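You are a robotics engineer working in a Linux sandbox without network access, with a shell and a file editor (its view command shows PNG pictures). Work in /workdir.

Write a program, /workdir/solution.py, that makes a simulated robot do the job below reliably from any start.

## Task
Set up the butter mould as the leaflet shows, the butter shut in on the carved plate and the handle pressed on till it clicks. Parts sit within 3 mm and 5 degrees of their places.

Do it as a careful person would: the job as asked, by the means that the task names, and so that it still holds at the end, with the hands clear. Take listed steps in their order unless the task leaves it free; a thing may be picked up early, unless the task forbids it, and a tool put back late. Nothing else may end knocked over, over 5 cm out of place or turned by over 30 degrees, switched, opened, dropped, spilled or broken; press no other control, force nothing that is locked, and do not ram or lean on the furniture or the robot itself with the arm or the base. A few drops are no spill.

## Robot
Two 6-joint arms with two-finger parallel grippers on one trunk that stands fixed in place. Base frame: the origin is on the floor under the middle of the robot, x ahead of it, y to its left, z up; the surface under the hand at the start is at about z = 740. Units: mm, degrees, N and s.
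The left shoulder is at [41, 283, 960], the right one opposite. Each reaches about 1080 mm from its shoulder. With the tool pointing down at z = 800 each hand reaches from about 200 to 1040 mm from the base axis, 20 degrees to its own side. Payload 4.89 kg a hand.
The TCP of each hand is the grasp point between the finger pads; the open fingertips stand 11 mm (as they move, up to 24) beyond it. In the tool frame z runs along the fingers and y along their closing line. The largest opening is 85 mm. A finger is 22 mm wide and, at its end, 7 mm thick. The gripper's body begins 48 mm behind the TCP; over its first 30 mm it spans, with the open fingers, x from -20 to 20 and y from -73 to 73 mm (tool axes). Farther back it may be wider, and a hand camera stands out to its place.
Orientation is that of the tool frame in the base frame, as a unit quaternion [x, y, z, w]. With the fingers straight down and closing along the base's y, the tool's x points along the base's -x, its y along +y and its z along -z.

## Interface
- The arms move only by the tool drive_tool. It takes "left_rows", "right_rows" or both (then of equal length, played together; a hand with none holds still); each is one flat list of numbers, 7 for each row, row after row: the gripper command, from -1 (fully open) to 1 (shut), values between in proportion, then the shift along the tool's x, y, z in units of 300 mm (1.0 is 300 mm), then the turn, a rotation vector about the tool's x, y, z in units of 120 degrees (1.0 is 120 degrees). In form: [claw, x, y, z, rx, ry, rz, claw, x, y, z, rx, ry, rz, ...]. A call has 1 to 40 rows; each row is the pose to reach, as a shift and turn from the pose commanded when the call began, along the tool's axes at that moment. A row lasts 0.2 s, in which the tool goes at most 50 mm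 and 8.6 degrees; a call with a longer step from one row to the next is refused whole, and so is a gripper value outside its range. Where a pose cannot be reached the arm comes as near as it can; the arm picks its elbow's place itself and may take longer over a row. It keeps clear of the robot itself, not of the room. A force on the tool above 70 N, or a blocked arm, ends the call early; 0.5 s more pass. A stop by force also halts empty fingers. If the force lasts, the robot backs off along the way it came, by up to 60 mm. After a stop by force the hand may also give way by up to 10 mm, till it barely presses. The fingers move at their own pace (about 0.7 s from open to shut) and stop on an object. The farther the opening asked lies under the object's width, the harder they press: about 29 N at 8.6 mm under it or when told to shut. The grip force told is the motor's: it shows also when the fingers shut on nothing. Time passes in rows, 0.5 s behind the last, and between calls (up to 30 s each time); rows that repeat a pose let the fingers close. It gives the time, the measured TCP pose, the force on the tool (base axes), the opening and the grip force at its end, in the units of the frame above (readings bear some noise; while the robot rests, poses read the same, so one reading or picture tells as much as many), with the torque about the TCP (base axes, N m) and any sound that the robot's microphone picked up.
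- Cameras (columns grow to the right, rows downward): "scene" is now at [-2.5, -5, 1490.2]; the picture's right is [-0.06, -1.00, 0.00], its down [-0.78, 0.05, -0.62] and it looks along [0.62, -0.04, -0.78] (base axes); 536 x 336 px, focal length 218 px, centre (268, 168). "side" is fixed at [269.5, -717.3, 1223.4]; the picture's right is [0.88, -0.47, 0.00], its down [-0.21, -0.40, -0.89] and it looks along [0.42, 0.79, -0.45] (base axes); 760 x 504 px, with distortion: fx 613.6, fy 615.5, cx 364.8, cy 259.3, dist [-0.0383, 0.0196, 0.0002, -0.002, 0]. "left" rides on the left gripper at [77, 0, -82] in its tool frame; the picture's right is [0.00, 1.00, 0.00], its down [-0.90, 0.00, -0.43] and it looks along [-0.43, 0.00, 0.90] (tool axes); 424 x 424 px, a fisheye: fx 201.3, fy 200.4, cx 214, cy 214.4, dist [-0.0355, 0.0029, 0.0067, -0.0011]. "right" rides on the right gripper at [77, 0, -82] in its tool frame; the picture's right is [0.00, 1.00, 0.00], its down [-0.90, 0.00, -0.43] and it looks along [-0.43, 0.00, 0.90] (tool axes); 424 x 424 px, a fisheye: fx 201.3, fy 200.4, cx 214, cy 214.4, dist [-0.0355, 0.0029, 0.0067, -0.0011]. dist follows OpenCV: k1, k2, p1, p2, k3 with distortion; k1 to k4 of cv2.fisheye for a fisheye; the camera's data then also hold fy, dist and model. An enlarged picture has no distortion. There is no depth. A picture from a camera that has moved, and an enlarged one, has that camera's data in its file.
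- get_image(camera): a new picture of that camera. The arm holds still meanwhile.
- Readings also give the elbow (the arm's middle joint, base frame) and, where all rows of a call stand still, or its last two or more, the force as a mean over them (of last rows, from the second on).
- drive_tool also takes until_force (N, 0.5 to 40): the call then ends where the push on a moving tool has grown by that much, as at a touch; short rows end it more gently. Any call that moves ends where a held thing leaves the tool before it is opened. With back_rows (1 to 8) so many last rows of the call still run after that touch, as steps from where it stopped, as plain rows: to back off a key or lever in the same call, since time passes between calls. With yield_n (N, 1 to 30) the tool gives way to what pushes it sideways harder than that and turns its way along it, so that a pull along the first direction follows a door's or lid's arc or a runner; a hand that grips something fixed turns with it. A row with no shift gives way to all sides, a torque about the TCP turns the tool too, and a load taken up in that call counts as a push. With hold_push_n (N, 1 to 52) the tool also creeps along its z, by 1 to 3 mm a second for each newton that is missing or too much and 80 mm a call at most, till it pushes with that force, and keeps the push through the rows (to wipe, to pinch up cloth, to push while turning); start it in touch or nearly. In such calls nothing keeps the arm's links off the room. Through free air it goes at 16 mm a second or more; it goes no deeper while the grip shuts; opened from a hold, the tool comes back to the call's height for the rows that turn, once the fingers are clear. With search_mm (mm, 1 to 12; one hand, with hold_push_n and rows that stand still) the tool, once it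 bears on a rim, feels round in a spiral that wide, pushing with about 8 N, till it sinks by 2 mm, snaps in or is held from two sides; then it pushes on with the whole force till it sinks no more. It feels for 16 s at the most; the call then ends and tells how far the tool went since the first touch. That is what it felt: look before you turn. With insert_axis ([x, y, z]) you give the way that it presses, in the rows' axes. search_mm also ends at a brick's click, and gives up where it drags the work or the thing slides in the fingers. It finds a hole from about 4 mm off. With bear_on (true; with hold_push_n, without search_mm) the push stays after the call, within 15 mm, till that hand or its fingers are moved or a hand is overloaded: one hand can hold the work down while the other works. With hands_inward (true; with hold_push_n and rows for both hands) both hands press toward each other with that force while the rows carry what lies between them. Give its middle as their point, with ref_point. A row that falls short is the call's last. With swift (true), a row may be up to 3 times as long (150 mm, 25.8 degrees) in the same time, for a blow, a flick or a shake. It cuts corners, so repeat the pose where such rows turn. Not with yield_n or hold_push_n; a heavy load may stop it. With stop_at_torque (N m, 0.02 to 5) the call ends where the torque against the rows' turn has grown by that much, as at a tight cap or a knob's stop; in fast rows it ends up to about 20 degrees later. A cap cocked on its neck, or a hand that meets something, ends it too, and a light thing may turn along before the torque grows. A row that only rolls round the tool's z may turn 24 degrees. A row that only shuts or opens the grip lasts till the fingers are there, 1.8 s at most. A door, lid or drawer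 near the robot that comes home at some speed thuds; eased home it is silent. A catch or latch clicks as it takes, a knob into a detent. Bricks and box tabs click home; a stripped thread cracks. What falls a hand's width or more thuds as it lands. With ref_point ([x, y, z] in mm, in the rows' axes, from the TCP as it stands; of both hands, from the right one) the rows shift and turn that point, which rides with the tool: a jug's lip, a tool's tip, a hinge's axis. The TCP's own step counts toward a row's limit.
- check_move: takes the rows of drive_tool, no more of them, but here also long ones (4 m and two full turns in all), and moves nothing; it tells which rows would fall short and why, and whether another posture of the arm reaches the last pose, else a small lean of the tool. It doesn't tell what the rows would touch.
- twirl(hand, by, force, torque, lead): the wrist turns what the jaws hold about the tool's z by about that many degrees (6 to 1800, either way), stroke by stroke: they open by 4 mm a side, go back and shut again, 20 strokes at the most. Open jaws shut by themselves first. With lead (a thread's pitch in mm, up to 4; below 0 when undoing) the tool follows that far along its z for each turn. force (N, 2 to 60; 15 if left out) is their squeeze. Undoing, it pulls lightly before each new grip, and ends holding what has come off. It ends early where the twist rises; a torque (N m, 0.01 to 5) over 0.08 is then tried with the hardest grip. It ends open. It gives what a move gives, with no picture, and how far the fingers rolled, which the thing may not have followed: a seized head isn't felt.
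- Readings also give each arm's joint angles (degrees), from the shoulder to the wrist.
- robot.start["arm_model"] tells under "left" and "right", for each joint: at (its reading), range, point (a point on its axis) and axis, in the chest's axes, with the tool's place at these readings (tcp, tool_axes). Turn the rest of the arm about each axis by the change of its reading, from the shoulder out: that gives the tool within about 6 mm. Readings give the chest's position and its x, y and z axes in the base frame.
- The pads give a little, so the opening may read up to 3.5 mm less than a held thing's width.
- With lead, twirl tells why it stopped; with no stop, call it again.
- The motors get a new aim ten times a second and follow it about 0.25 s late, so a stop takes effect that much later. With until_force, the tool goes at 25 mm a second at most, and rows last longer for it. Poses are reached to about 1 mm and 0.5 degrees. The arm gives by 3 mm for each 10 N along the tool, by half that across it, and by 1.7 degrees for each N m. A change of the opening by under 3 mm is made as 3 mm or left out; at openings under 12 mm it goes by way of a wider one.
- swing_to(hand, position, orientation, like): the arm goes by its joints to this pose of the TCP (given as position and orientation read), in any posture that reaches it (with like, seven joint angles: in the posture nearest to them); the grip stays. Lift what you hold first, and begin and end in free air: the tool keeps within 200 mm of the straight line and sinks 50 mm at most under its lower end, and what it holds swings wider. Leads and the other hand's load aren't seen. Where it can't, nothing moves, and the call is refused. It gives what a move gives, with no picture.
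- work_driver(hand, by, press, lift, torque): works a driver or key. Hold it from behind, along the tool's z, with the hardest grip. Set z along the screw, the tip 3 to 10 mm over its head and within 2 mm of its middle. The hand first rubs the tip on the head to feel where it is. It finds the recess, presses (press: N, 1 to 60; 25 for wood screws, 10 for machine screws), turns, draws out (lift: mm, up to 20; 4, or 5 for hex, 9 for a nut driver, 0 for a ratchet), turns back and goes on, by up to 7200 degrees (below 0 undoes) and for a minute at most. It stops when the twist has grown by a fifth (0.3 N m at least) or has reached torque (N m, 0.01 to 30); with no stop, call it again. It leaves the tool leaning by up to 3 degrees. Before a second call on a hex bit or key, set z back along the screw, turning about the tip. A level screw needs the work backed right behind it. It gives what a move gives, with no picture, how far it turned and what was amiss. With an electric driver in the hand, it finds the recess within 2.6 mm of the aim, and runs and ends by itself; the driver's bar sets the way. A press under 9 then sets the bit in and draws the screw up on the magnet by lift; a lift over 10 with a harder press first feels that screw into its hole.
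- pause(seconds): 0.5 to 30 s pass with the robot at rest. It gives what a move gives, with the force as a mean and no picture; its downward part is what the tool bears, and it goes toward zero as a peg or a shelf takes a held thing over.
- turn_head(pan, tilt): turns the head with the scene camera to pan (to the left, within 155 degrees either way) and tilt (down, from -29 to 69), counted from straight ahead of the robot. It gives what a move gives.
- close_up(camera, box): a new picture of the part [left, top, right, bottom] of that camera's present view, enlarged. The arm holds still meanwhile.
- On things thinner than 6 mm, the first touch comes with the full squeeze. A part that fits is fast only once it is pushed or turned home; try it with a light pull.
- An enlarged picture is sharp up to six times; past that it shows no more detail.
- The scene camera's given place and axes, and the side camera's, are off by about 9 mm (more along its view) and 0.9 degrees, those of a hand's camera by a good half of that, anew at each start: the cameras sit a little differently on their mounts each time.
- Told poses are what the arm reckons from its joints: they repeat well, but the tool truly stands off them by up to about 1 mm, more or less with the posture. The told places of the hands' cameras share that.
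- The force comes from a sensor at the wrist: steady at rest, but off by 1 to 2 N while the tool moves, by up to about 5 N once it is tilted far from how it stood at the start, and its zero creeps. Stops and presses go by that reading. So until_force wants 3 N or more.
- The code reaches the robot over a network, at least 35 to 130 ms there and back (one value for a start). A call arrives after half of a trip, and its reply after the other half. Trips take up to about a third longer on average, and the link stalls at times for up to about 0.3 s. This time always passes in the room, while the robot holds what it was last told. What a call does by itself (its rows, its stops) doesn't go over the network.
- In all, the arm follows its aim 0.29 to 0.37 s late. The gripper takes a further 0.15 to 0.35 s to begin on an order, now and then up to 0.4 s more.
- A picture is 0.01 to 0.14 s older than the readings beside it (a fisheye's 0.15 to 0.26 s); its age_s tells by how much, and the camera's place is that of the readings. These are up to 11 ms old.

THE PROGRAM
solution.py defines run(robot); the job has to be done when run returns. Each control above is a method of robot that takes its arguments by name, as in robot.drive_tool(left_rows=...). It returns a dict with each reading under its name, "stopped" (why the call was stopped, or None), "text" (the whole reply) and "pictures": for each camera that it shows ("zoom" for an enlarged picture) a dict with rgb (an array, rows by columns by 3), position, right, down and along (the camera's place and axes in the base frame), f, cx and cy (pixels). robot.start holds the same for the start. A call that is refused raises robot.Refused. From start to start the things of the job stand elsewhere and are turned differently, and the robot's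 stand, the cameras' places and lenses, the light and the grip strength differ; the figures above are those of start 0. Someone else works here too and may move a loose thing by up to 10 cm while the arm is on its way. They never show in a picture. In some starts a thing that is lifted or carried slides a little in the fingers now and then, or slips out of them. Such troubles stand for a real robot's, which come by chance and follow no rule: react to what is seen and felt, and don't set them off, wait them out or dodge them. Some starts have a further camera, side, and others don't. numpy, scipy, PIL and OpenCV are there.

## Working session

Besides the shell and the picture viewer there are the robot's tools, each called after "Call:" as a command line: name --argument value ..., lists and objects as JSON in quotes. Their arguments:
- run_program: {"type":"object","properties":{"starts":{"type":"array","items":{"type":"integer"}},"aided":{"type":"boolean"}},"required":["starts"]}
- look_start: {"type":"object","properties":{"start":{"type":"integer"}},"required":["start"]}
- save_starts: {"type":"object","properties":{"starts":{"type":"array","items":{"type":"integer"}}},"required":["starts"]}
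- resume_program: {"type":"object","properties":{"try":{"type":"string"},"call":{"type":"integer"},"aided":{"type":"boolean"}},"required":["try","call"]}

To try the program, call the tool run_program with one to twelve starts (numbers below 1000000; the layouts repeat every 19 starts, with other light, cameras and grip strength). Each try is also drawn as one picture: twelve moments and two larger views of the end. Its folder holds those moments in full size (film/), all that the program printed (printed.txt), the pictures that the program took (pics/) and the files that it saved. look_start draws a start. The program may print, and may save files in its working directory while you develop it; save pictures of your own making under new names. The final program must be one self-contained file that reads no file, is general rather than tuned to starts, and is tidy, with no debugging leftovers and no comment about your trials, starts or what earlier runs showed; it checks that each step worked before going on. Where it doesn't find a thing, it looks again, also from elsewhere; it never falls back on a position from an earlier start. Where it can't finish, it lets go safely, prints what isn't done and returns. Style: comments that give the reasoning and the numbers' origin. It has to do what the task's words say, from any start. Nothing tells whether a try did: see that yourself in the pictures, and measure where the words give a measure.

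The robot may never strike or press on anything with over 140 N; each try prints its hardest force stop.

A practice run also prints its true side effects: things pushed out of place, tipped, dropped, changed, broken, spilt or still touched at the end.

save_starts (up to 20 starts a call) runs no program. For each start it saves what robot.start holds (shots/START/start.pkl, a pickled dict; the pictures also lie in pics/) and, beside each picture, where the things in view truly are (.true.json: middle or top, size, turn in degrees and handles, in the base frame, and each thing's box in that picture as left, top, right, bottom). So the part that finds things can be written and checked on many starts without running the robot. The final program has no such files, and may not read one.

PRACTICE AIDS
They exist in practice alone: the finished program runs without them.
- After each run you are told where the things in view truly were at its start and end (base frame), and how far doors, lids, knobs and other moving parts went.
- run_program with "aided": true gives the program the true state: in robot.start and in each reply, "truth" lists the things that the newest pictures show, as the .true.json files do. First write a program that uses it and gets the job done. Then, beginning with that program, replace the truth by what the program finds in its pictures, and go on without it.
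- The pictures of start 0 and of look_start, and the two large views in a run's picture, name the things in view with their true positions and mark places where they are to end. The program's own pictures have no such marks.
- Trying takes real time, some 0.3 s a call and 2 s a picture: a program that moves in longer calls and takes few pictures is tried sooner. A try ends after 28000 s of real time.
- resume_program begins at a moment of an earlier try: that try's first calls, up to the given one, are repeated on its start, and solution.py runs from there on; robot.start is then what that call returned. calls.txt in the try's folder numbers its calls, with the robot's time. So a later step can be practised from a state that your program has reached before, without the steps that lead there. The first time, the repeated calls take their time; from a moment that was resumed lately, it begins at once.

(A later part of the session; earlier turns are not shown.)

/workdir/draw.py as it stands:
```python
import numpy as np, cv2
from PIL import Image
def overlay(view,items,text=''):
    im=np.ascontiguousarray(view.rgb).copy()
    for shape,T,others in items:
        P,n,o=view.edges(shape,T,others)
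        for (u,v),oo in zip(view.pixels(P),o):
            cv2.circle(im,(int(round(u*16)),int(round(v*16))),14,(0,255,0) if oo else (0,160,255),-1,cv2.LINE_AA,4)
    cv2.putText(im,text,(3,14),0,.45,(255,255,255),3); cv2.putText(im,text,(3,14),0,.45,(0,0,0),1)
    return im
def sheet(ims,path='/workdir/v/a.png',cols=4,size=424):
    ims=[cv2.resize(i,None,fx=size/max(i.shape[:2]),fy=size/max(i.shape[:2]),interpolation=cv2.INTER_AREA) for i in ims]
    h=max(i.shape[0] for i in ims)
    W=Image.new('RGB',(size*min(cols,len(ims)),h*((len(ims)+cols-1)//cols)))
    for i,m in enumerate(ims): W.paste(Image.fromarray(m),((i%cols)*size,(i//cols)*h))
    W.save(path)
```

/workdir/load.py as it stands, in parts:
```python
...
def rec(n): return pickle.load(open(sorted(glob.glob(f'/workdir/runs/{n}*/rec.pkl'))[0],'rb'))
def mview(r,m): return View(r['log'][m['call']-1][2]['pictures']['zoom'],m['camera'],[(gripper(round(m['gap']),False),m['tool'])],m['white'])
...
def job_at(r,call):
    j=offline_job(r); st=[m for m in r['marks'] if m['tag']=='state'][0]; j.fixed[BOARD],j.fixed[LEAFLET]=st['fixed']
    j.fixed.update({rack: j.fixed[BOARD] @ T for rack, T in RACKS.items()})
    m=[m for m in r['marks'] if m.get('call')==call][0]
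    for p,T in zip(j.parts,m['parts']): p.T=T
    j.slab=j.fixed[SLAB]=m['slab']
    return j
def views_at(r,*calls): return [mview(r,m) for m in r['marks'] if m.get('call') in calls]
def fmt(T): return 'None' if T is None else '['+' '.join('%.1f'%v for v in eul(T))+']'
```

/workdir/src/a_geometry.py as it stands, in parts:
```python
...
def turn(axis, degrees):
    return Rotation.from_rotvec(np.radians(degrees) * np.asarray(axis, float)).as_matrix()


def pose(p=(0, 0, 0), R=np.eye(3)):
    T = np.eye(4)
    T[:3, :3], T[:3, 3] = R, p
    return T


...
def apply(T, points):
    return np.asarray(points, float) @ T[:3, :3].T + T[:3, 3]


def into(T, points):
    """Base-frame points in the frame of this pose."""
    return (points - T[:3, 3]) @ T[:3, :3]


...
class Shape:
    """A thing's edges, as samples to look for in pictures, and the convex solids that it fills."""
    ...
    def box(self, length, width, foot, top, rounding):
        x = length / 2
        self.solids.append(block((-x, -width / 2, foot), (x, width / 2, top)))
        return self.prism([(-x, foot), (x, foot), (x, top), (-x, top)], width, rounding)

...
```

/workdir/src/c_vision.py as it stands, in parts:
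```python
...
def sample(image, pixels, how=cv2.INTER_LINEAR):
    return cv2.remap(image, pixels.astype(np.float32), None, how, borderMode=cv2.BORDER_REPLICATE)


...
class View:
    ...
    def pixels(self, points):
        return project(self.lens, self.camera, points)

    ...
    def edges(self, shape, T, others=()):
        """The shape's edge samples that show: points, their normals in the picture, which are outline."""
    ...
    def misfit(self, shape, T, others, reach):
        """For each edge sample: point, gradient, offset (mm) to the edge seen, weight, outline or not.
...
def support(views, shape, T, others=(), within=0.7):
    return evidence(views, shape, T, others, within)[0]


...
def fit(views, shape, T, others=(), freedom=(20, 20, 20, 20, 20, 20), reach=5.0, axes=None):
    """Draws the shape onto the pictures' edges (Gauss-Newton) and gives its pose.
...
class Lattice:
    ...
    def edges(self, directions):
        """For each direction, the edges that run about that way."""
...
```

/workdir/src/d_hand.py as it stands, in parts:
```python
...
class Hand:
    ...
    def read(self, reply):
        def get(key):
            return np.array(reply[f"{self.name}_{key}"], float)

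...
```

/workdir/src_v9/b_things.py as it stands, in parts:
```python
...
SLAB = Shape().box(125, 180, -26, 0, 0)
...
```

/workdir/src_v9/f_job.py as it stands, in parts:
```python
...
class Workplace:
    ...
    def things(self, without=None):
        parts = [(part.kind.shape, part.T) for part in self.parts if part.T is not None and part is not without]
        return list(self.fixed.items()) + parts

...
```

Call:
run_program --starts '[1003,2154,2104,2187,2021,2079]'

```text
start 1003: the program ran to its end; ended at 558 s after 288 calls; force stops 0; side effects: none; picture: runs/058_start1003/film.png
truly, at the start (base frame, mm): carved plate middle [507.0, -316.0, 761.0], turned 46.0 degrees; long mould side middle [545.0, 150.0, 786.0], turned -90.0 degrees; short mould end middle [670.0, 150.0, 780.0], turned -90.0 degrees; long mould side middle [605.0, 150.0, 786.0], turned -90.0 degrees; short mould end middle [730.0, 150.0, 780.0], turned -90.0 degrees; cold butter pat middle [617.0, -297.0, 769.0], turned 51.0 degrees; mould presser middle [553.0, -194.0, 771.0], turned -164.0 degrees; presser handle middle [763.0, -153.0, 773.0], turned -117.0 degrees; grooved marble slab middle [585.0, -50.0, 765.0], turned -90.0 degrees; butter board middle [635.0, -50.0, 752.0], turned -90.0 degrees; linen top drawer middle [784.0, -665.0, 754.0], slid to 0.0 (shut 0.0, open 230.0)
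truly, at the end (base frame, mm): carved plate middle [585.0, -50.0, 779.0], turned 90.0 degrees; long mould side middle [556.0, -50.0, 800.0], turned -90.0 degrees; short mould end middle [585.0, -101.0, 806.0], turned 0.0 degrees; long mould side middle [614.0, -50.0, 800.0], turned -90.0 degrees; short mould end middle [585.0, 1.0, 806.0], turned 0.0 degrees; cold butter pat middle [586.0, -49.0, 805.0], turned 90.0 degrees; mould presser middle [585.0, -50.0, 841.0], turned -90.0 degrees; presser handle middle [585.0, -50.0, 865.0], turned -116.0 degrees
truly, parts that move: linen top drawer slides from 0 (shut) to 230 (open) mm: 0 at the start, 0 to 0 on the way, 0 at the end; linen second drawer slides from 0 (shut) to 230 (open) mm: -0 at the start, -0 to -0 on the way, -0 at the end
The mould is set up and the handle has clicked.

start 2154: the program ran to its end; ended at 933 s after 413 calls; force stops 0; side effects: none; picture: runs/058_start2154/film.png
truly, at the start (base frame, mm): carved plate middle [749.0, -22.0, 761.0], turned 99.0 degrees; long mould side middle [595.0, 150.0, 786.0], turned -90.0 degrees; short mould end middle [720.0, 150.0, 780.0], turned -90.0 degrees; long mould side middle [655.0, 150.0, 786.0], turned -90.0 degrees; short mould end middle [780.0, 150.0, 780.0], turned -90.0 degrees; cold butter pat middle [492.0, -209.0, 757.0], turned 94.0 degrees; mould presser middle [560.0, -327.0, 771.0], turned 50.0 degrees; presser handle middle [665.0, -235.0, 773.0], turned -34.0 degrees; grooved marble slab middle [635.0, -50.0, 765.0], turned -90.0 degrees; butter board middle [685.0, -50.0, 752.0], turned -90.0 degrees
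truly, at the end (base frame, mm): carved plate middle [635.0, -50.0, 779.0], turned 90.0 degrees; long mould side middle [606.0, -50.0, 800.0], turned -90.0 degrees; short mould end middle [635.0, -102.0, 806.0], turned -180.0 degrees; long mould side middle [664.0, -50.0, 800.0], turned -90.0 degrees; short mould end middle [635.0, 1.0, 806.0], turned 180.0 degrees; cold butter pat middle [634.0, -52.0, 805.0], turned 90.0 degrees; mould presser middle [635.0, -50.0, 841.0], turned 90.0 degrees; presser handle middle [635.0, -50.0, 865.0], turned -40.0 degrees
truly, parts that move: linen top drawer slides from 0 (shut) to 230 (open) mm: 0 at the start, 0 to 0 on the way, 0 at the end
Looking again, as the short end slipped out of the fingers.
Looking again, as the butter is no longer where it was.
Looking again, as the butter slipped out of the fingers.
The mould is set up and the handle has clicked.

start 2104: the program ran to its end; ended at 595 s after 304 calls; force stops 0; side effects: none; picture: runs/058_start2104/film.png
truly, at the start (base frame, mm): carved plate middle [559.0, -248.0, 751.0], turned -117.0 degrees; long mould side middle [645.0, 200.0, 786.0], turned -90.0 degrees; short mould end middle [770.0, 200.0, 780.0], turned -90.0 degrees; long mould side middle [705.0, 200.0, 786.0], turned -90.0 degrees; short mould end middle [830.0, 200.0, 780.0], turned -90.0 degrees; cold butter pat middle [713.0, -164.0, 769.0], turned 60.0 degrees; mould presser middle [802.0, 2.0, 771.0], turned 78.0 degrees; presser handle middle [957.0, -132.0, 761.0], turned 144.0 degrees; grooved marble slab middle [685.0, 0.0, 765.0], turned -90.0 degrees; butter board middle [735.0, 0.0, 752.0], turned -90.0 degrees
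truly, at the end (base frame, mm): carved plate middle [685.0, 0.0, 779.0], turned -90.0 degrees; long mould side middle [656.0, 0.0, 800.0], turned -90.0 degrees; short mould end middle [685.0, -52.0, 806.0], turned 0.0 degrees; long mould side middle [714.0, -1.0, 800.0], turned -90.0 degrees; short mould end middle [685.0, 51.0, 806.0], turned 0.0 degrees; cold butter pat middle [685.0, -2.0, 805.0], turned 90.0 degrees; mould presser middle [685.0, 0.0, 841.0], turned 90.0 degrees; presser handle middle [685.0, 0.0, 865.0], turned 169.0 degrees
The mould is set up and the handle has clicked.

start 2187: the program ran to its end; ended at 236 s after 106 calls; force stops 0; side effects: none; picture: runs/058_start2187/film.png
truly, at the start (base frame, mm): carved plate middle [696.0, -134.0, 761.0], turned 168.0 degrees; long mould side middle [745.0, 250.0, 786.0], turned -90.0 degrees; short mould end middle [870.0, 250.0, 780.0], turned -90.0 degrees; long mould side middle [805.0, 250.0, 786.0], turned -90.0 degrees; short mould end middle [930.0, 250.0, 780.0], turned -90.0 degrees; cold butter pat middle [834.0, -92.0, 769.0], turned 14.0 degrees; mould presser middle [951.0, -215.0, 771.0], turned 180.0 degrees; presser handle middle [895.0, 13.0, 773.0], turned -144.0 degrees; grooved marble slab middle [785.0, 50.0, 765.0], turned -90.0 degrees
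truly, at the end (base frame, mm): carved plate middle [770.0, 54.0, 787.0], turned -94.0 degrees; long mould side middle [745.0, 250.0, 786.0], turned -90.0 degrees; short mould end middle [870.0, 250.0, 780.0], turned -90.0 degrees; long mould side middle [805.0, 250.0, 786.0], turned -90.0 degrees; short mould end middle [930.0, 250.0, 780.0], turned -90.0 degrees; cold butter pat middle [834.0, -92.0, 769.0], turned 14.0 degrees; mould presser middle [951.0, -215.0, 771.0], turned 180.0 degrees; presser handle middle [895.0, 13.0, 773.0], turned -144.0 degrees; grooved marble slab middle [785.0, 50.0, 765.0], turned -90.0 degrees; butter board middle [835.0, 50.0, 752.0], turned -90.0 degrees; pastry board middle [830.0, 50.0, 534.0], turned -90.0 degrees; gingerbread wall middle [780.0, 295.0, 564.0], turned -90.0 degrees; gingerbread wall middle [835.0, 295.0, 564.0], turned -90.0 degrees; gingerbread gable middle [890.0, 295.0, 587.0], turned -90.0 degrees; gingerbread figure middle [720.0, 337.0, 567.0], turned -90.0 degrees; gingerbread gable middle [945.0, 295.0, 587.0], turned -90.0 degrees
Looking again, as the carved plate slipped out of the fingers.
Looking again, as the slab is not where it was.
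Looking again, as the slab is not where it was.
ENOUGH

start 2021: the program ran to its end; ended at 699 s after 355 calls; force stops 0; side effects: none; picture: runs/058_start2021/film.png
truly, at the start (base frame, mm): carved plate middle [749.0, -22.0, 761.0], turned 99.0 degrees; long mould side middle [595.0, 150.0, 786.0], turned -90.0 degrees; short mould end middle [720.0, 150.0, 780.0], turned -90.0 degrees; long mould side middle [655.0, 150.0, 786.0], turned -90.0 degrees; short mould end middle [780.0, 150.0, 780.0], turned -90.0 degrees; cold butter pat middle [492.0, -209.0, 757.0], turned 94.0 degrees; mould presser middle [560.0, -327.0, 771.0], turned 50.0 degrees; presser handle middle [665.0, -235.0, 773.0], turned -34.0 degrees; grooved marble slab middle [635.0, -50.0, 765.0], turned -90.0 degrees; butter board middle [685.0, -50.0, 752.0], turned -90.0 degrees
truly, at the end (base frame, mm): carved plate middle [635.0, -50.0, 779.0], turned 90.0 degrees; long mould side middle [606.0, -50.0, 800.0], turned -90.0 degrees; short mould end middle [635.0, -101.0, 806.0], turned -180.0 degrees; long mould side middle [664.0, -50.0, 800.0], turned -90.0 degrees; short mould end middle [635.0, 1.0, 806.0], turned 180.0 degrees; cold butter pat middle [634.0, -49.0, 805.0], turned 90.0 degrees; mould presser middle [636.0, -51.0, 841.0], turned 90.0 degrees; presser handle middle [636.0, -51.0, 865.0], turned -32.0 degrees
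truly, parts that move: linen top drawer slides from 0 (shut) to 230 (open) mm: 0 at the start, 0 to 0 on the way, 0 at the end
Looking again, as the short end slipped out of the fingers.
Looking again, as the butter slipped out of the fingers.
Looking again, as the presser slipped out of the fingers.
The mould is set up and the handle has clicked.

start 2079: the program ran to its end; ended at 722 s after 348 calls; force stops 0; side effects: none; picture: runs/058_start2079/film.png
truly, at the start (base frame, mm): carved plate middle [602.0, -255.0, 761.0], turned 137.0 degrees; long mould side middle [645.0, 150.0, 786.0], turned -90.0 degrees; short mould end middle [770.0, 150.0, 780.0], turned -90.0 degrees; long mould side middle [705.0, 150.0, 786.0], turned -90.0 degrees; short mould end middle [830.0, 150.0, 780.0], turned -90.0 degrees; cold butter pat middle [828.0, -104.0, 769.0], turned 53.0 degrees; mould presser middle [821.0, 31.0, 771.0], turned -166.0 degrees; presser handle middle [908.0, -224.0, 757.0], turned -104.0 degrees; grooved marble slab middle [685.0, -50.0, 765.0], turned -90.0 degrees; butter board middle [735.0, -50.0, 752.0], turned -90.0 degrees
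truly, at the end (base frame, mm): carved plate middle [685.0, -51.0, 779.0], turned 90.0 degrees; long mould side middle [656.0, -51.0, 800.0], turned -90.0 degrees; short mould end middle [685.0, -102.0, 806.0], turned 0.0 degrees; long mould side middle [714.0, -51.0, 800.0], turned -90.0 degrees; short mould end middle [685.0, 1.0, 806.0], turned 0.0 degrees; cold butter pat middle [685.0, -52.0, 805.0], turned 89.0 degrees; mould presser middle [686.0, -50.0, 841.0], turned -90.0 degrees; presser handle middle [686.0, -50.0, 865.0], turned -162.0 degrees
Looking again, as there is no way to take the butter.
Looking again, as there is no way to take the butter.
Looking again, as the presser slipped out of the fingers.
The mould is set up and the handle has clicked.
```

```bash
cd /workdir; cut -c1-260 runs/058_start2187/log.txt; echo; grep -n -i butter runs/058_start2079/log.txt | cut -c1-260 | head -30
```

```text
 11    20 calibrate left True [2.6 -2.0 -1.7 0.2 0.5 0.4] slab [784.6 49.4 778.6 -0.0 -0.0 -0.1] white [245.5 231.5 224.5] cpu 1
 18    37 calibrate right True [3.0 0.2 -2.7 0.2 0.0 -0.2] slab [785.0 49.3 778.4 -0.0 0.0 -0.2] white [193.5 194.  194. ] cpu 0
 35    67 take_stock board [50.1 -0.7 -38.0 0.0 0.0 0.1] leaflet [294.9 59.8 -38.0 0.0 0.0 3.0] carved plate[695.7 -134.2 761.2 0.4 0.2 167.5] butter[833.5 -92.6 769.3 -1.2 -0.5 14.0] presser[950.4 -216.2 770.2 0.3 0.2 -1.0] handle[894.9 12.2 773.1 -0.1 -0.1 -
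 40   101 inspect carved plate True [696.0 -134.4 761.3 -0.0 0.1 167.4] {'sup': 1.0, 'col': 0.99, 'rgb': '0.31 0.38 -0.42 -0.32 -0.71 -0.46'} cpu 0
 41   101 plan right seat=True up=[0. 0. 1.] roll=0 w=46 open=70 lean=0 yaw=-13 held=[-0.0 0.0 23.6 180.0 0.0 0.0] cpu 4
 47   115 sight_load held [-0.4 -0.0 24.5 -179.9 -0.1 0.2] [696.1 -134.5 790.9 0.3 -0.1 167.3] {'col': 0.59, 'sup': 1.0, 'rgb': '0.21 0.37 -0.39 -0.14 -0.88 -0.54'} F 0.1 sq 36.2 cpu 1
 47   115 pick_up gap 46.4 36.2 N cpu 1
   [48] stopped in row 8 (right hand): the held thing left the tool
 48   118 insert TROUBLE the carved plate slipped out of the fingers {'col': 0.59, 'sup': 1.0, 'rgb': '0.21 0.37 -0.39 -0.14 -0.88 -0.54'}
 50   120 recover  cpu 0
 56   130 search carved plate[731.4 -72.8 761.1 0.0 -0.3 -3.3] cpu 8
 63   153 inspect carved plate True [731.8 -72.5 761.1 0.0 -0.1 -3.1] {'sup': 1.0, 'col': 0.93, 'rgb': '0.30 0.39 -0.46 -0.30 -0.72 -0.41'} cpu 1
 64   153 plan right seat=True up=[0. 0. 1.] roll=0 w=46 open=70 lean=0 yaw=-3 held=[-27.0 0.0 23.6 180.0 0.0 180.0] cpu 1
 70   164 sight_load held [-27.2 -0.0 23.7 179.9 0.0 -179.7] [731.9 -72.5 791.2 -0.1 0.5 -3.8] {'col': 0.21, 'sup': 1.0, 'rgb': '0.08 0.29 -0.28 -0.16 -0.71 -0.27'} F -0.1 sq 35.8 cpu 1
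 70   164 pick_up gap 46.4 35.8 N cpu 1
 72   169 sight_load held [-28.2 -0.0 25.0 179.9 0.9 -179.8] seat[-1.1 0.8 28.5 -0.1 -0.9 179.9] {'col': 0.72, 'sup': 1.0, 'rgb': '0.22 0.48 -0.48 -0.30 -1.38 -0.57'} F 0.4 sq 35.8 cpu 1
 73   169 sight_slab TROUBLE the slab is not where it was {'sup': 0.64}
 73   169 insert TROUBLE the slab is not where it was {'sup': 0.64}
 77   179 sight_load held [-27.3 -0.0 23.9 179.8 0.1 -179.7] [584.0 119.5 772.6 -0.2 0.8 -0.1] {'col': 0.3, 'sup': 1.0, 'rgb': '0.22 0.28 -0.27 -0.14 -0.65 -0.41'} F 0.2 sq 35.7 cpu 1
 80   185 set_down  cpu 3
 80   185 recover  cpu 3
 88   203 follow_slab [779.0 48.8 778.5 0.0 0.0 -0.2] cpu 1
 93   214 inspect carved plate True [584.5 119.5 748.6 -0.1 0.0 0.1] {'sup': 1.0, 'col': 1.0, 'rgb': '0.32 0.39 -0.43 -0.35 -0.79 -0.54'} cpu 0
 94   214 plan left seat=True up=[0. 0. 1.] roll=0 w=46 open=70 lean=0 yaw=0 held=[0.0 0.0 23.6 180.0 0.0 180.0] cpu 1
100   225 sight_load held [-0.3 0.0 23.9 179.8 0.3 -179.9] [584.1 119.6 778.6 -0.4 0.1 0.1] {'col': 0.46, 'sup': 1.0, 'rgb': '0.21 0.33 -0.36 -0.12 -0.90 -0.53'} F -2.1 sq 35.6 cpu 1
100   225 pick_up gap 46.4 35.6 N cpu 1
102   230 sight_load held [-0.4 -0.1 24.1 179.8 0.2 179.9] seat[-0.3 0.3 29.8 0.0 -0.1 0.1] {'col': 0.93, 'sup': 1.0, 'rgb': '0.35 0.50 -0.49 -0.40 -1.52 -0.66'} F -1.8 sq 35.5 cpu 1
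103   230 sight_slab TROUBLE the slab is not where it was {'sup': 0.45}
103   230 insert TROUBLE the slab is not where it was {'sup': 0.45}
   [106] stopped in row 5 (left hand): the held thing left the tool
106   236 set_down TROUBLE the carved plate slipped out of the fingers {'sup': 0.45}

3: 35    66 take_stock board [50.5 -0.3 -38.0 -0.0 0.0 -0.0] leaflet [254.0 -3.0 -38.0 -0.0 0.0 0.0] carved plate[601.9 -255.1 759.4 -0.0 0.2 136.9] butter[828.9 -104.7 767.5 0.3 -0.7 53.0] presser[822.5 30.4 770.0 -0.4 -1.2 13.1] handle[909.1 -225.2 755.4 -22
71:184   352 inspect butter True [828.5 -104.6 768.8 0.2 -0.0 52.8] {'sup': 1.0, 'col': 0.88, 'rgb': '0.02 0.10 -0.50 -0.34 -0.08 0.10'} cpu 1
82:212   399 search butter[685.6 -54.2 809.6 2.5 4.4 88.7] cpu 13
84:212   399 inspect butter True seat[-3.9 -0.0 4.9 2.5 4.4 -1.1] {'sup': 1.0} cpu 13
86:212   399 shove TROUBLE there is no way to take the butter {'sup': 1.0}
88:220   445 search butter[685.3 -54.4 811.1 0.9 2.0 88.7] cpu 12
90:220   445 inspect butter True seat[-4.0 0.1 6.3 0.9 2.0 -1.1] {'sup': 0.99} cpu 13
92:220   445 shove TROUBLE there is no way to take the butter {'sup': 0.99}
95:229   492 inspect butter True seat[-3.2 -0.2 3.3 3.6 -0.2 -0.4] {'sup': 0.99} cpu 1
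```

```bash
cd /workdir; sed -n 68,112p runs/058_start2079/log.txt | cut -c1-260; python3 - <<'EOF'
from load import *
r=rec('058_start2187')
ims=[]
for c in (73,103):
    v=views_at(r,c)[0]; j=job_at(r,c)
    others=[t for t in j.things() if t[0] is not SLAB]
    T=fit(views_at(r,c),SLAB,j.slab,others,freedom=(3,3,.5,.05,.05,1),reach=4)
    pts,g,off,w,outl=v.misfit(SLAB,T,others,1.4)
    im=v.rgb.copy()
    for p,o,ww,ol in zip(v.pixels(pts),off,w,outl):
        if ol: cv2.circle(im,tuple(int(a) for a in p),2,(0,200,0) if abs(o)<.7 and ww>.5 else (255,0,0) if ww>.5 else (0,0,255),-1)
    print(c,support([v],SLAB,T,others),outl.sum(),v.white,fmt(T))
    ims.append(im)
j=job_at(r,73)
for m in r['marks']:
    if 'follow_slab' in m['tag']:
        v=mview(r,m); ims.append(overlay(v,[(SLAB,pose((779,48.8,778.5)),())],str(m['call'])))
sheet(ims,cols=3,size=560)
EOF
```

```text
173   329 inspect short end True seat[-0.4 0.2 -0.8 -0.1 0.2 179.7] {'sup': 0.94} cpu 0
177   337 sight_slab [0.0 -0.1 0.1 0.0 -0.0 0.0] {'sup': 1.0} cpu 0
177   337 astray ['seat[-0.5 -0.7 -0.3 -0.6 -0.2 0.1]', 'seat[-0.2 -0.1 -0.5 -0.2 -0.2 0.2]', 'seat[-0.0 0.3 -0.8 0.5 -0.1 0.2]', 'seat[0.1 -0.4 -1.0 0.1 -0.0 -180.0]', 'seat[-0.0 0.2 -1.3 -0.1 -0.1 179.8]'] cpu 1
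184   352 inspect butter True [828.5 -104.6 768.8 0.2 -0.0 52.8] {'sup': 1.0, 'col': 0.88, 'rgb': '0.02 0.10 -0.50 -0.34 -0.08 0.10'} cpu 1
185   352 plan right seat=True up=[0. 0. 1.] roll=0 w=45 open=69 lean=0 yaw=53 held=[-0.0 0.0 23.7 180.0 0.0 180.0] cpu 3
193   369 sight_load held [-0.2 0.1 24.4 -179.9 0.4 -179.9] [828.1 -104.3 797.4 0.0 -0.3 52.7] {'col': 1.0, 'sup': 1.0, 'rgb': '0.08 0.11 -0.52 -0.42 -0.35 -0.19'} F -2.5 sq 2.9 cpu 1
193   369 pick_up gap 43.7 2.9 N cpu 1
195   374 sight_load held [-0.1 0.1 24.3 -180.0 0.2 -180.0] seat[-0.1 -0.1 68.0 0.2 0.2 -0.3] {'col': 0.77, 'sup': 0.98, 'rgb': '0.02 0.18 -0.52 -0.42 -0.67 0.10'} F -1.8 sq 2.9 cpu 1
196   374 sight_slab [0.1 -0.1 -0.1 -0.0 0.0 -0.0] {'sup': 1.0} cpu 0
198   377 sight_load held [-0.2 0.2 24.4 -180.0 0.4 180.0] seat[0.1 0.0 52.2 0.2 -0.0 0.0] {'col': 0.75, 'sup': 1.0, 'rgb': '0.07 0.19 -0.52 -0.42 -0.74 0.05'} F -1.8 sq 2.4 cpu 0
199   377 sight_slab [0.1 -0.3 0.0 -0.0 0.0 -0.0] {'sup': 1.0} cpu 0
202   381 sight_load held [-0.1 0.2 24.4 -179.9 0.4 -180.0] seat[0.4 -0.1 28.2 0.2 -0.1 -0.0] {'col': 0.76, 'sup': 1.0, 'rgb': '0.04 0.19 -0.54 -0.42 -0.70 0.08'} F -2.1 sq 2.8 cpu 1
203   381 sight_slab [0.1 -0.1 -0.1 -0.0 0.0 -0.0] {'sup': 1.0} cpu 0
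205   385 insert  cpu 2
212   399 search butter[685.6 -54.2 809.6 2.5 4.4 88.7] cpu 13
212   399 sight_slab [0.3 0.2 0.0 0.0 -0.0 -0.0] {'sup': 1.0} cpu 0
212   399 inspect butter True seat[-3.9 -0.0 4.9 2.5 4.4 -1.1] {'sup': 1.0} cpu 13
212   399 plan None cpu 21
212   399 shove TROUBLE there is no way to take the butter {'sup': 1.0}
214   432 recover  cpu 0
220   445 search butter[685.3 -54.4 811.1 0.9 2.0 88.7] cpu 12
220   445 sight_slab [0.1 0.1 0.2 0.0 -0.0 -0.0] {'sup': 0.99} cpu 0
220   445 inspect butter True seat[-4.0 0.1 6.3 0.9 2.0 -1.1] {'sup': 0.99} cpu 13
220   445 plan None cpu 16
220   445 shove TROUBLE there is no way to take the butter {'sup': 0.99}
222   478 recover  cpu 0
229   492 sight_slab [0.2 -0.0 -0.1 0.0 0.0 0.0] {'sup': 0.99} cpu 0
229   492 inspect butter True seat[-3.2 -0.2 3.3 3.6 -0.2 -0.4] {'sup': 0.99} cpu 1
231   495 sight_slab [0.2 -0.2 0.0 -0.0 -0.0 -0.0] {'sup': 0.99} cpu 0
235   503 square_up right cpu 0
239   512 inspect presser True [821.5 30.4 770.1 -0.1 0.2 13.5] {'sup': 0.99, 'col': 0.96, 'rgb': '0.15 0.21 -0.34 -0.25 -0.44 -0.19'} cpu 0
240   512 plan right seat=True up=[0. 0. 1.] roll=0 w=46 open=70 lean=0 yaw=13 held=[-9.0 0.0 11.6 180.0 0.0 180.0] cpu 4
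246   525 sight_load held [-9.2 0.1 12.3 180.0 -0.3 -180.0] [821.6 30.8 799.8 -0.2 0.9 13.6] {'col': 0.83, 'sup': 0.96, 'rgb': '0.12 0.22 -0.35 -0.21 -0.64 -0.31'} F -1.9 sq 24.6 cpu 1
246   525 pick_up gap 46.3 24.6 N cpu 1
   [247] stopped in row 5 (right hand): the held thing left the tool
247   527 insert TROUBLE the presser slipped out of the fingers {'col': 0.83, 'sup': 0.96, 'rgb': '0.12 0.22 -0.35 -0.21 -0.64 -0.31'}
249   530 recover  cpu 0
257   549 search presser[821.1 30.8 771.1 -1.1 -0.3 14.3] cpu 11
264   576 inspect presser True [821.1 31.3 772.1 -0.2 0.1 13.9] {'sup': 0.87, 'col': 0.95, 'rgb': '0.16 0.22 -0.37 -0.25 -0.48 -0.18'} cpu 0
265   576 plan left seat=True up=[0. 0. 1.] roll=0 w=46 open=70 lean=0 yaw=14 held=[-9.0 0.0 11.6 180.0 0.0 180.0] cpu 1
271   588 sight_load held [-9.2 0.3 12.6 -180.0 0.2 -179.8] [820.7 32.2 801.5 0.2 -0.3 14.0] {'col': 0.84, 'sup': 0.97, 'rgb': '0.13 0.22 -0.35 -0.21 -0.66 -0.28'} F 0.0 sq 24.8 cpu 1
271   588 pick_up gap 46.3 24.8 N cpu 1
273   593 sight_load held [-9.6 0.2 13.0 179.7 0.3 179.7] seat[0.5 0.1 33.4 -0.4 -0.1 0.3] {'col': 0.95, 'sup': 0.97, 'rgb': '0.17 0.29 -0.42 -0.30 -1.31 -0.29'} F -0.2 sq 25.4 cpu 0
274   593 sight_slab [-0.2 -0.1 -0.3 0.0 -0.0 0.0] {'sup': 1.0} cpu 0
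276   595 sight_load held [-9.0 0.3 12.3 179.9 -0.0 -179.9] seat[-0.7 -0.2 18.7 0.3 0.2 -0.4] {'col': 0.91, 'sup': 0.97, 'rgb': '0.17 0.29 -0.42 -0.29 -1.37 -0.28'} F 0.0 sq 25.2 cpu 0
73 0.6392778184678819 90 [193.5 194.  194. ] [785.1 47.5 778.3 -0.0 -0.0 -0.2]
103 0.4451844351632254 91 [245.5 231.5 224.5] [778.3 49.7 778.5 0.0 0.0 -0.1]
```

View /workdir/v/a.png

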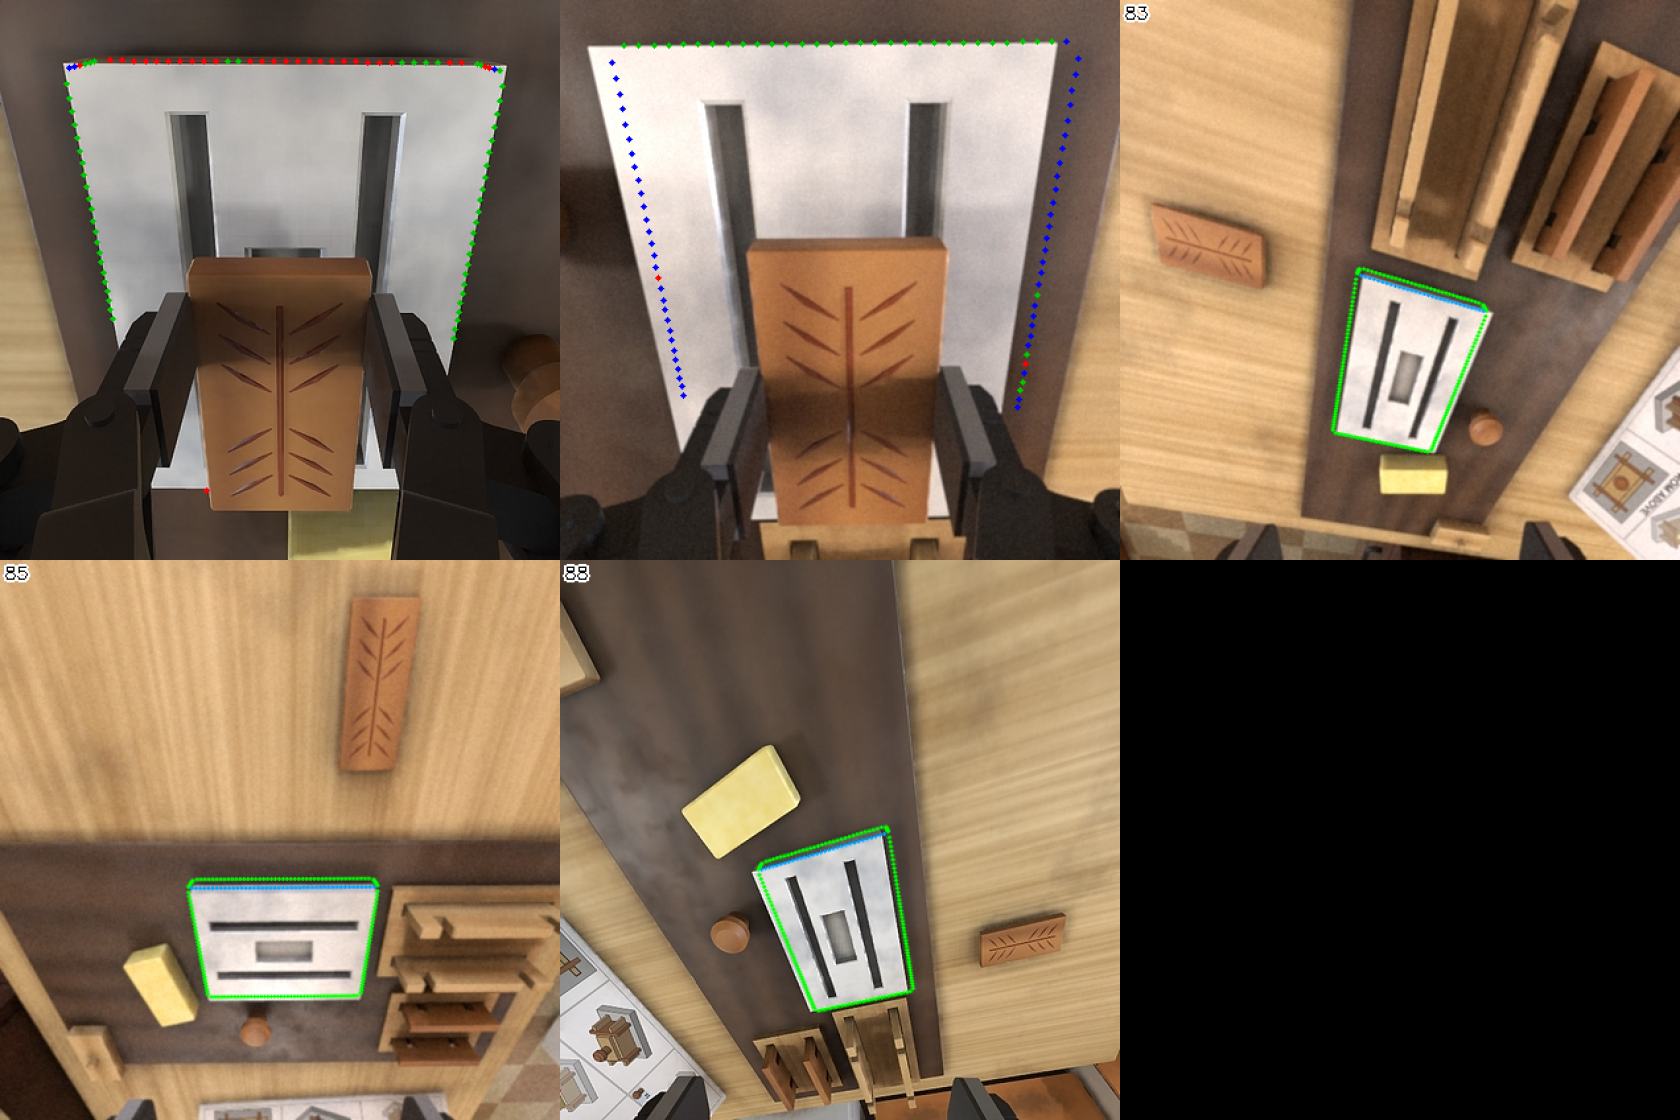

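```bash
cd /workdir; python3 - <<'EOF'
from load import *
r=rec('058_start2187')
ims=[]
for c,T in ((73,pose((785,49.3,778.4),turn(Z,-.2))),(83,pose((784.6,49.4,778.6))),(85,pose((784.6,49.4,778.6))),(88,pose((784.6,49.4,778.6)))):
    v=views_at(r,c)[0]; print(c,v.eye,[m['name'] for m in r['marks'] if m.get('call')==c])
    P,n,o=v.edges(SLAB,T,()); px=v.pixels(P); lo=np.maximum(px.min(0)-15,0).astype(int); hi=(px.max(0)+15).astype(int)
    if c==73: hi=np.array([200,130])
    k=560/max(hi-lo); im=cv2.resize(v.rgb[lo[1]:hi[1],lo[0]:hi[0]],None,fx=k,fy=k,interpolation=cv2.INTER_CUBIC); raw=im.copy()
    for p,oo in zip(px,o): cv2.circle(im,tuple(np.round((p-lo+.5)*k-.5).astype(int)),1,(0,255,0) if oo else (255,0,0),-1)
    ims+=[raw,im]
sheet(ims,cols=4,size=480)
EOF
```

```text
73 [787.8  153.6  915.95] ['right']
83 [ 739.51  219.09 1108.38] ['left']
85 [ 609.42   49.77 1108.06] ['left']
88 [ 739.79 -121.13 1107.14] ['right']
```

View /workdir/v/a.png

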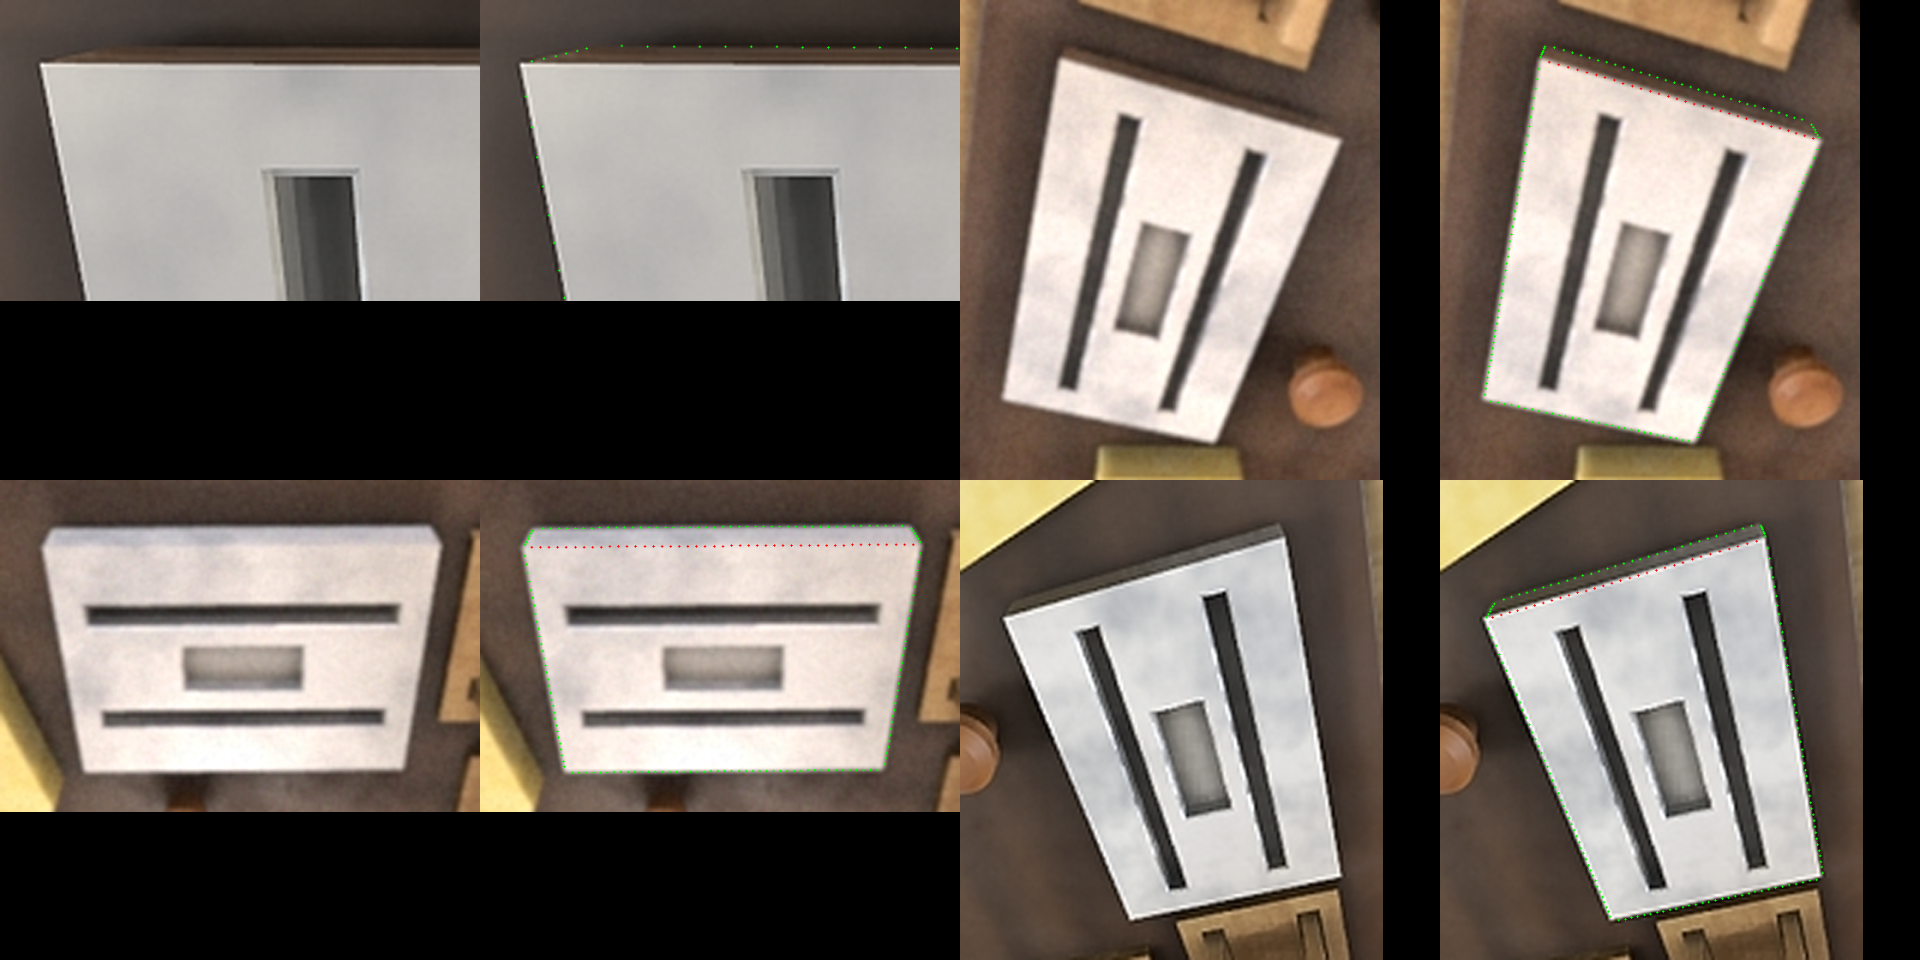

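```bash
cd /workdir; cat > t55.py <<'EOF'
exec(open('load.py').read())
TOP=Shape().box(125,180,-0.01,0,0)
out=[]
for d in sorted(glob.glob('runs/03[7-9]_*')+glob.glob('runs/04[017]_*')+glob.glob('runs/058_*'))[int(sys.argv[1])::2]:
    try: r=rec(d[5:]+'/../'+d[5:])
    except Exception as e: continue
    if not [m for m in r['marks'] if m['tag']=='state']: continue
    # per-hand calibrated slab from the log
    cal={}
    for l in open(d+'/log.txt'):
        if ' calibrate ' in l and 'True' in l:
            v=[float(x) for x in l.split('slab [')[1].split(']')[0].split()]; cal[l.split()[3]]=pose(v[:3],turn(Z,v[5]))
    for m in r['marks']:
        if m['tag'].endswith('/insert') and 'camera' in m:
            v=mview(r,m); j=job_at(r,m['call']); S=cal[m['name']]
            e=into(S,v.eye); f=(np.abs(e[:2])-(62.5,90))/(e[2]+26)
            ax=[i for i in (0,1) if 0<f[i]<0.25]
            if not ax: continue
            others=[t for t in j.things() if t[0] is not SLAB]
            P,_,o=v.edges(SLAB,S,others); n=(into(S,P)[:,2]<-25).sum()
            if n<5: continue
            A=fit([v],SLAB,S,others,freedom=(3,3,.5,.05,.05,1),reach=4)
            i=ax[0]; sg=np.sign(e[i])
            # brightness across the flank
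            q=into(S,P)[into(S,P)[:,2]<-25]; 
            def b(dz,dn): 
                p=q.copy(); p[:,2]=dz; p[:,i]+=sg*dn; return np.median(sample(v.rgb,v.pixels(apply(S,p))[None])[0].mean(1))
            out.append((d,m['call'],i,f[i],sg*into(S,A[:3,3])[i],support([v],SLAB,A,others),b(0,-3),b(-13,0),b(-26,3)))
            print(d[5:],m['call'],'xy'[i],'f %.2f n %d shift %.1f sup %.2f top %.0f flank %.0f out %.0f'%(f[i],n,*out[-1][4:]),flush=True)
EOF
(timeout 570 python3 t55.py 0 > /tmp/a.txt 2>&1 & timeout 570 python3 t55.py 1 > /tmp/b.txt 2>&1; wait); cat /tmp/a.txt /tmp/b.txt > /tmp/c.txt; wc -l /tmp/c.txt; awk '{k=$1 $3 $5} k!=p{print} {p=k}' /tmp/c.txt | sort -k9 -n | awk 'NR<25||NR%6==0'
```

```text
318 /tmp/c.txt
058_start2187 73 y f 0.09 n 31 shift -1.9 sup 0.80 top 179 flank 62 out 48
038_start89 302 y f 0.06 n 31 shift -0.8 sup 0.88 top 162 flank 75 out 50
041_start106 153 x f 0.06 n 45 shift -0.8 sup 1.00 top 161 flank 106 out 51
047_start1001 159 x f 0.07 n 45 shift -0.8 sup 1.00 top 188 flank 150 out 59
058_start2021 182 x f 0.06 n 45 shift -0.7 sup 1.00 top 158 flank 115 out 47
038_start81 132 x f 0.07 n 45 shift -0.6 sup 1.00 top 167 flank 171 out 51
038_start89 299 y f 0.07 n 31 shift -0.6 sup 0.95 top 141 flank 66 out 44
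041_start104 164 x f 0.05 n 45 shift -0.6 sup 1.00 top 176 flank 139 out 58
041_start104 167 x f 0.06 n 45 shift -0.6 sup 1.00 top 186 flank 170 out 62
037_start80 305 y f 0.01 n 31 shift -0.5 sup 1.00 top 213 flank 52 out 72
037_start84 191 x f 0.13 n 45 shift -0.5 sup 1.00 top 156 flank 179 out 48
038_start81 135 x f 0.09 n 45 shift -0.5 sup 1.00 top 144 flank 165 out 43
038_start81 159 x f 0.07 n 45 shift -0.5 sup 1.00 top 154 flank 165 out 48
038_start94 354 x f 0.18 n 45 shift -0.5 sup 1.00 top 149 flank 170 out 48
038_start94 361 x f 0.19 n 45 shift -0.5 sup 1.00 top 138 flank 153 out 44
039_start109 158 x f 0.05 n 45 shift -0.5 sup 1.00 top 165 flank 132 out 50
039_start109 365 x f 0.02 n 45 shift -0.5 sup 1.00 top 171 flank 91 out 56
039_start113 155 x f 0.10 n 45 shift -0.5 sup 1.00 top 153 flank 163 out 46
039_start113 162 x f 0.12 n 45 shift -0.5 sup 1.00 top 150 flank 161 out 43
040_start50 158 x f 0.07 n 45 shift -0.5 sup 1.00 top 142 flank 151 out 43
041_start104 171 x f 0.08 n 45 shift -0.5 sup 1.00 top 199 flank 227 out 67
041_start116 153 x f 0.05 n 45 shift -0.5 sup 1.00 top 194 flank 173 out 64
041_start97 139 x f 0.11 n 45 shift -0.5 sup 1.00 top 158 flank 173 out 46
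047_start1001 269 x f 0.16 n 45 shift -0.5 sup 1.00 top 136 flank 157 out 40
037_start84 162 x f 0.13 n 45 shift -0.4 sup 1.00 top 162 flank 174 out 47
038_start89 158 x f 0.07 n 45 shift -0.4 sup 1.00 top 150 flank 144 out 45
039_start98 193 x f 0.09 n 45 shift -0.4 sup 1.00 top 139 flank 151 out 41
041_start116 160 x f 0.07 n 45 shift -0.4 sup 1.00 top 198 flank 231 out 64
047_start1004 237 x f 0.05 n 45 shift -0.4 sup 1.00 top 187 flank 175 out 59
037_start82 266 y f 0.16 n 31 shift -0.3 sup 0.96 top 173 flank 77 out 58
038_start81 162 x f 0.08 n 45 shift -0.3 sup 1.00 top 152 flank 179 out 47
038_start84 138 x f 0.14 n 45 shift -0.3 sup 1.00 top 163 flank 181 out 47
039_start103 167 x f 0.08 n 45 shift -0.3 sup 1.00 top 159 flank 189 out 49
040_start50 182 x f 0.07 n 45 shift -0.3 sup 1.00 top 147 flank 159 out 45
041_start116 280 x f 0.10 n 45 shift -0.3 sup 1.00 top 145 flank 172 out 44
047_start1005 131 x f 0.06 n 45 shift -0.3 sup 1.00 top 190 flank 193 out 56
058_start2079 160 x f 0.06 n 45 shift -0.3 sup 1.00 top 195 flank 204 out 61
037_start85 154 x f 0.06 n 45 shift -0.2 sup 1.00 top 175 flank 194 out 54
039_start100 201 x f 0.06 n 45 shift -0.2 sup 1.00 top 139 flank 156 out 41
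039_start109 344 x f 0.02 n 45 shift -0.2 sup 1.00 top 172 flank 121 out 57
039_start113 379 x f 0.05 n 45 shift -0.2 sup 1.00 top 149 flank 166 out 50
041_start108 162 x f 0.10 n 45 shift -0.2 sup 1.00 top 172 flank 189 out 51
041_start99 130 x f 0.05 n 45 shift -0.2 sup 1.00 top 143 flank 153 out 42
047_start1004 244 x f 0.04 n 45 shift -0.2 sup 1.00 top 195 flank 197 out 63
047_start1006 139 x f 0.09 n 45 shift -0.2 sup 1.00 top 125 flank 134 out 35
058_start2079 167 x f 0.08 n 45 shift -0.2 sup 1.00 top 177 flank 197 out 56
037_start84 184 x f 0.09 n 45 shift -0.1 sup 1.00 top 177 flank 193 out 53
039_start103 138 x f 0.08 n 45 shift -0.1 sup 1.00 top 144 flank 163 out 42
039_start98 138 x f 0.17 n 45 shift -0.1 sup 1.00 top 144 flank 149 out 38
041_start106 160 x f 0.08 n 45 shift -0.1 sup 1.00 top 154 flank 165 out 46
047_start1001 265 x f 0.17 n 45 shift -0.1 sup 1.00 top 141 flank 165 out 41
047_start1006 351 x f 0.18 n 45 shift -0.1 sup 0.99 top 125 flank 145 out 38
037_start85 181 x f 0.06 n 45 shift -0.0 sup 1.00 top 166 flank 195 out 51
038_start94 139 x f 0.07 n 45 shift -0.0 sup 1.00 top 155 flank 172 out 44
041_start106 180 x f 0.06 n 45 shift 0.0 sup 1.00 top 159 flank 174 out 49
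047_start1004 49 y f 0.15 n 31 shift -0.0 sup 0.98 top 201 flank 95 out 57
058_start2104 278 x f 0.19 n 45 shift 0.0 sup 1.00 top 165 flank 194 out 50
037_start80 188 x f 0.10 n 45 shift 0.1 sup 1.00 top 128 flank 138 out 37
040_start50 189 x f 0.10 n 45 shift 0.1 sup 1.00 top 150 flank 166 out 46
047_start1004 56 y f 0.21 n 31 shift 0.1 sup 0.99 top 192 flank 90 out 52
038_start89 371 x f 0.19 n 45 shift 0.2 sup 1.00 top 135 flank 150 out 39
058_start2104 282 x f 0.21 n 45 shift 0.2 sup 1.00 top 161 flank 189 out 48
041_start106 187 x f 0.11 n 45 shift 0.5 sup 0.94 top 151 flank 170 out 46
```

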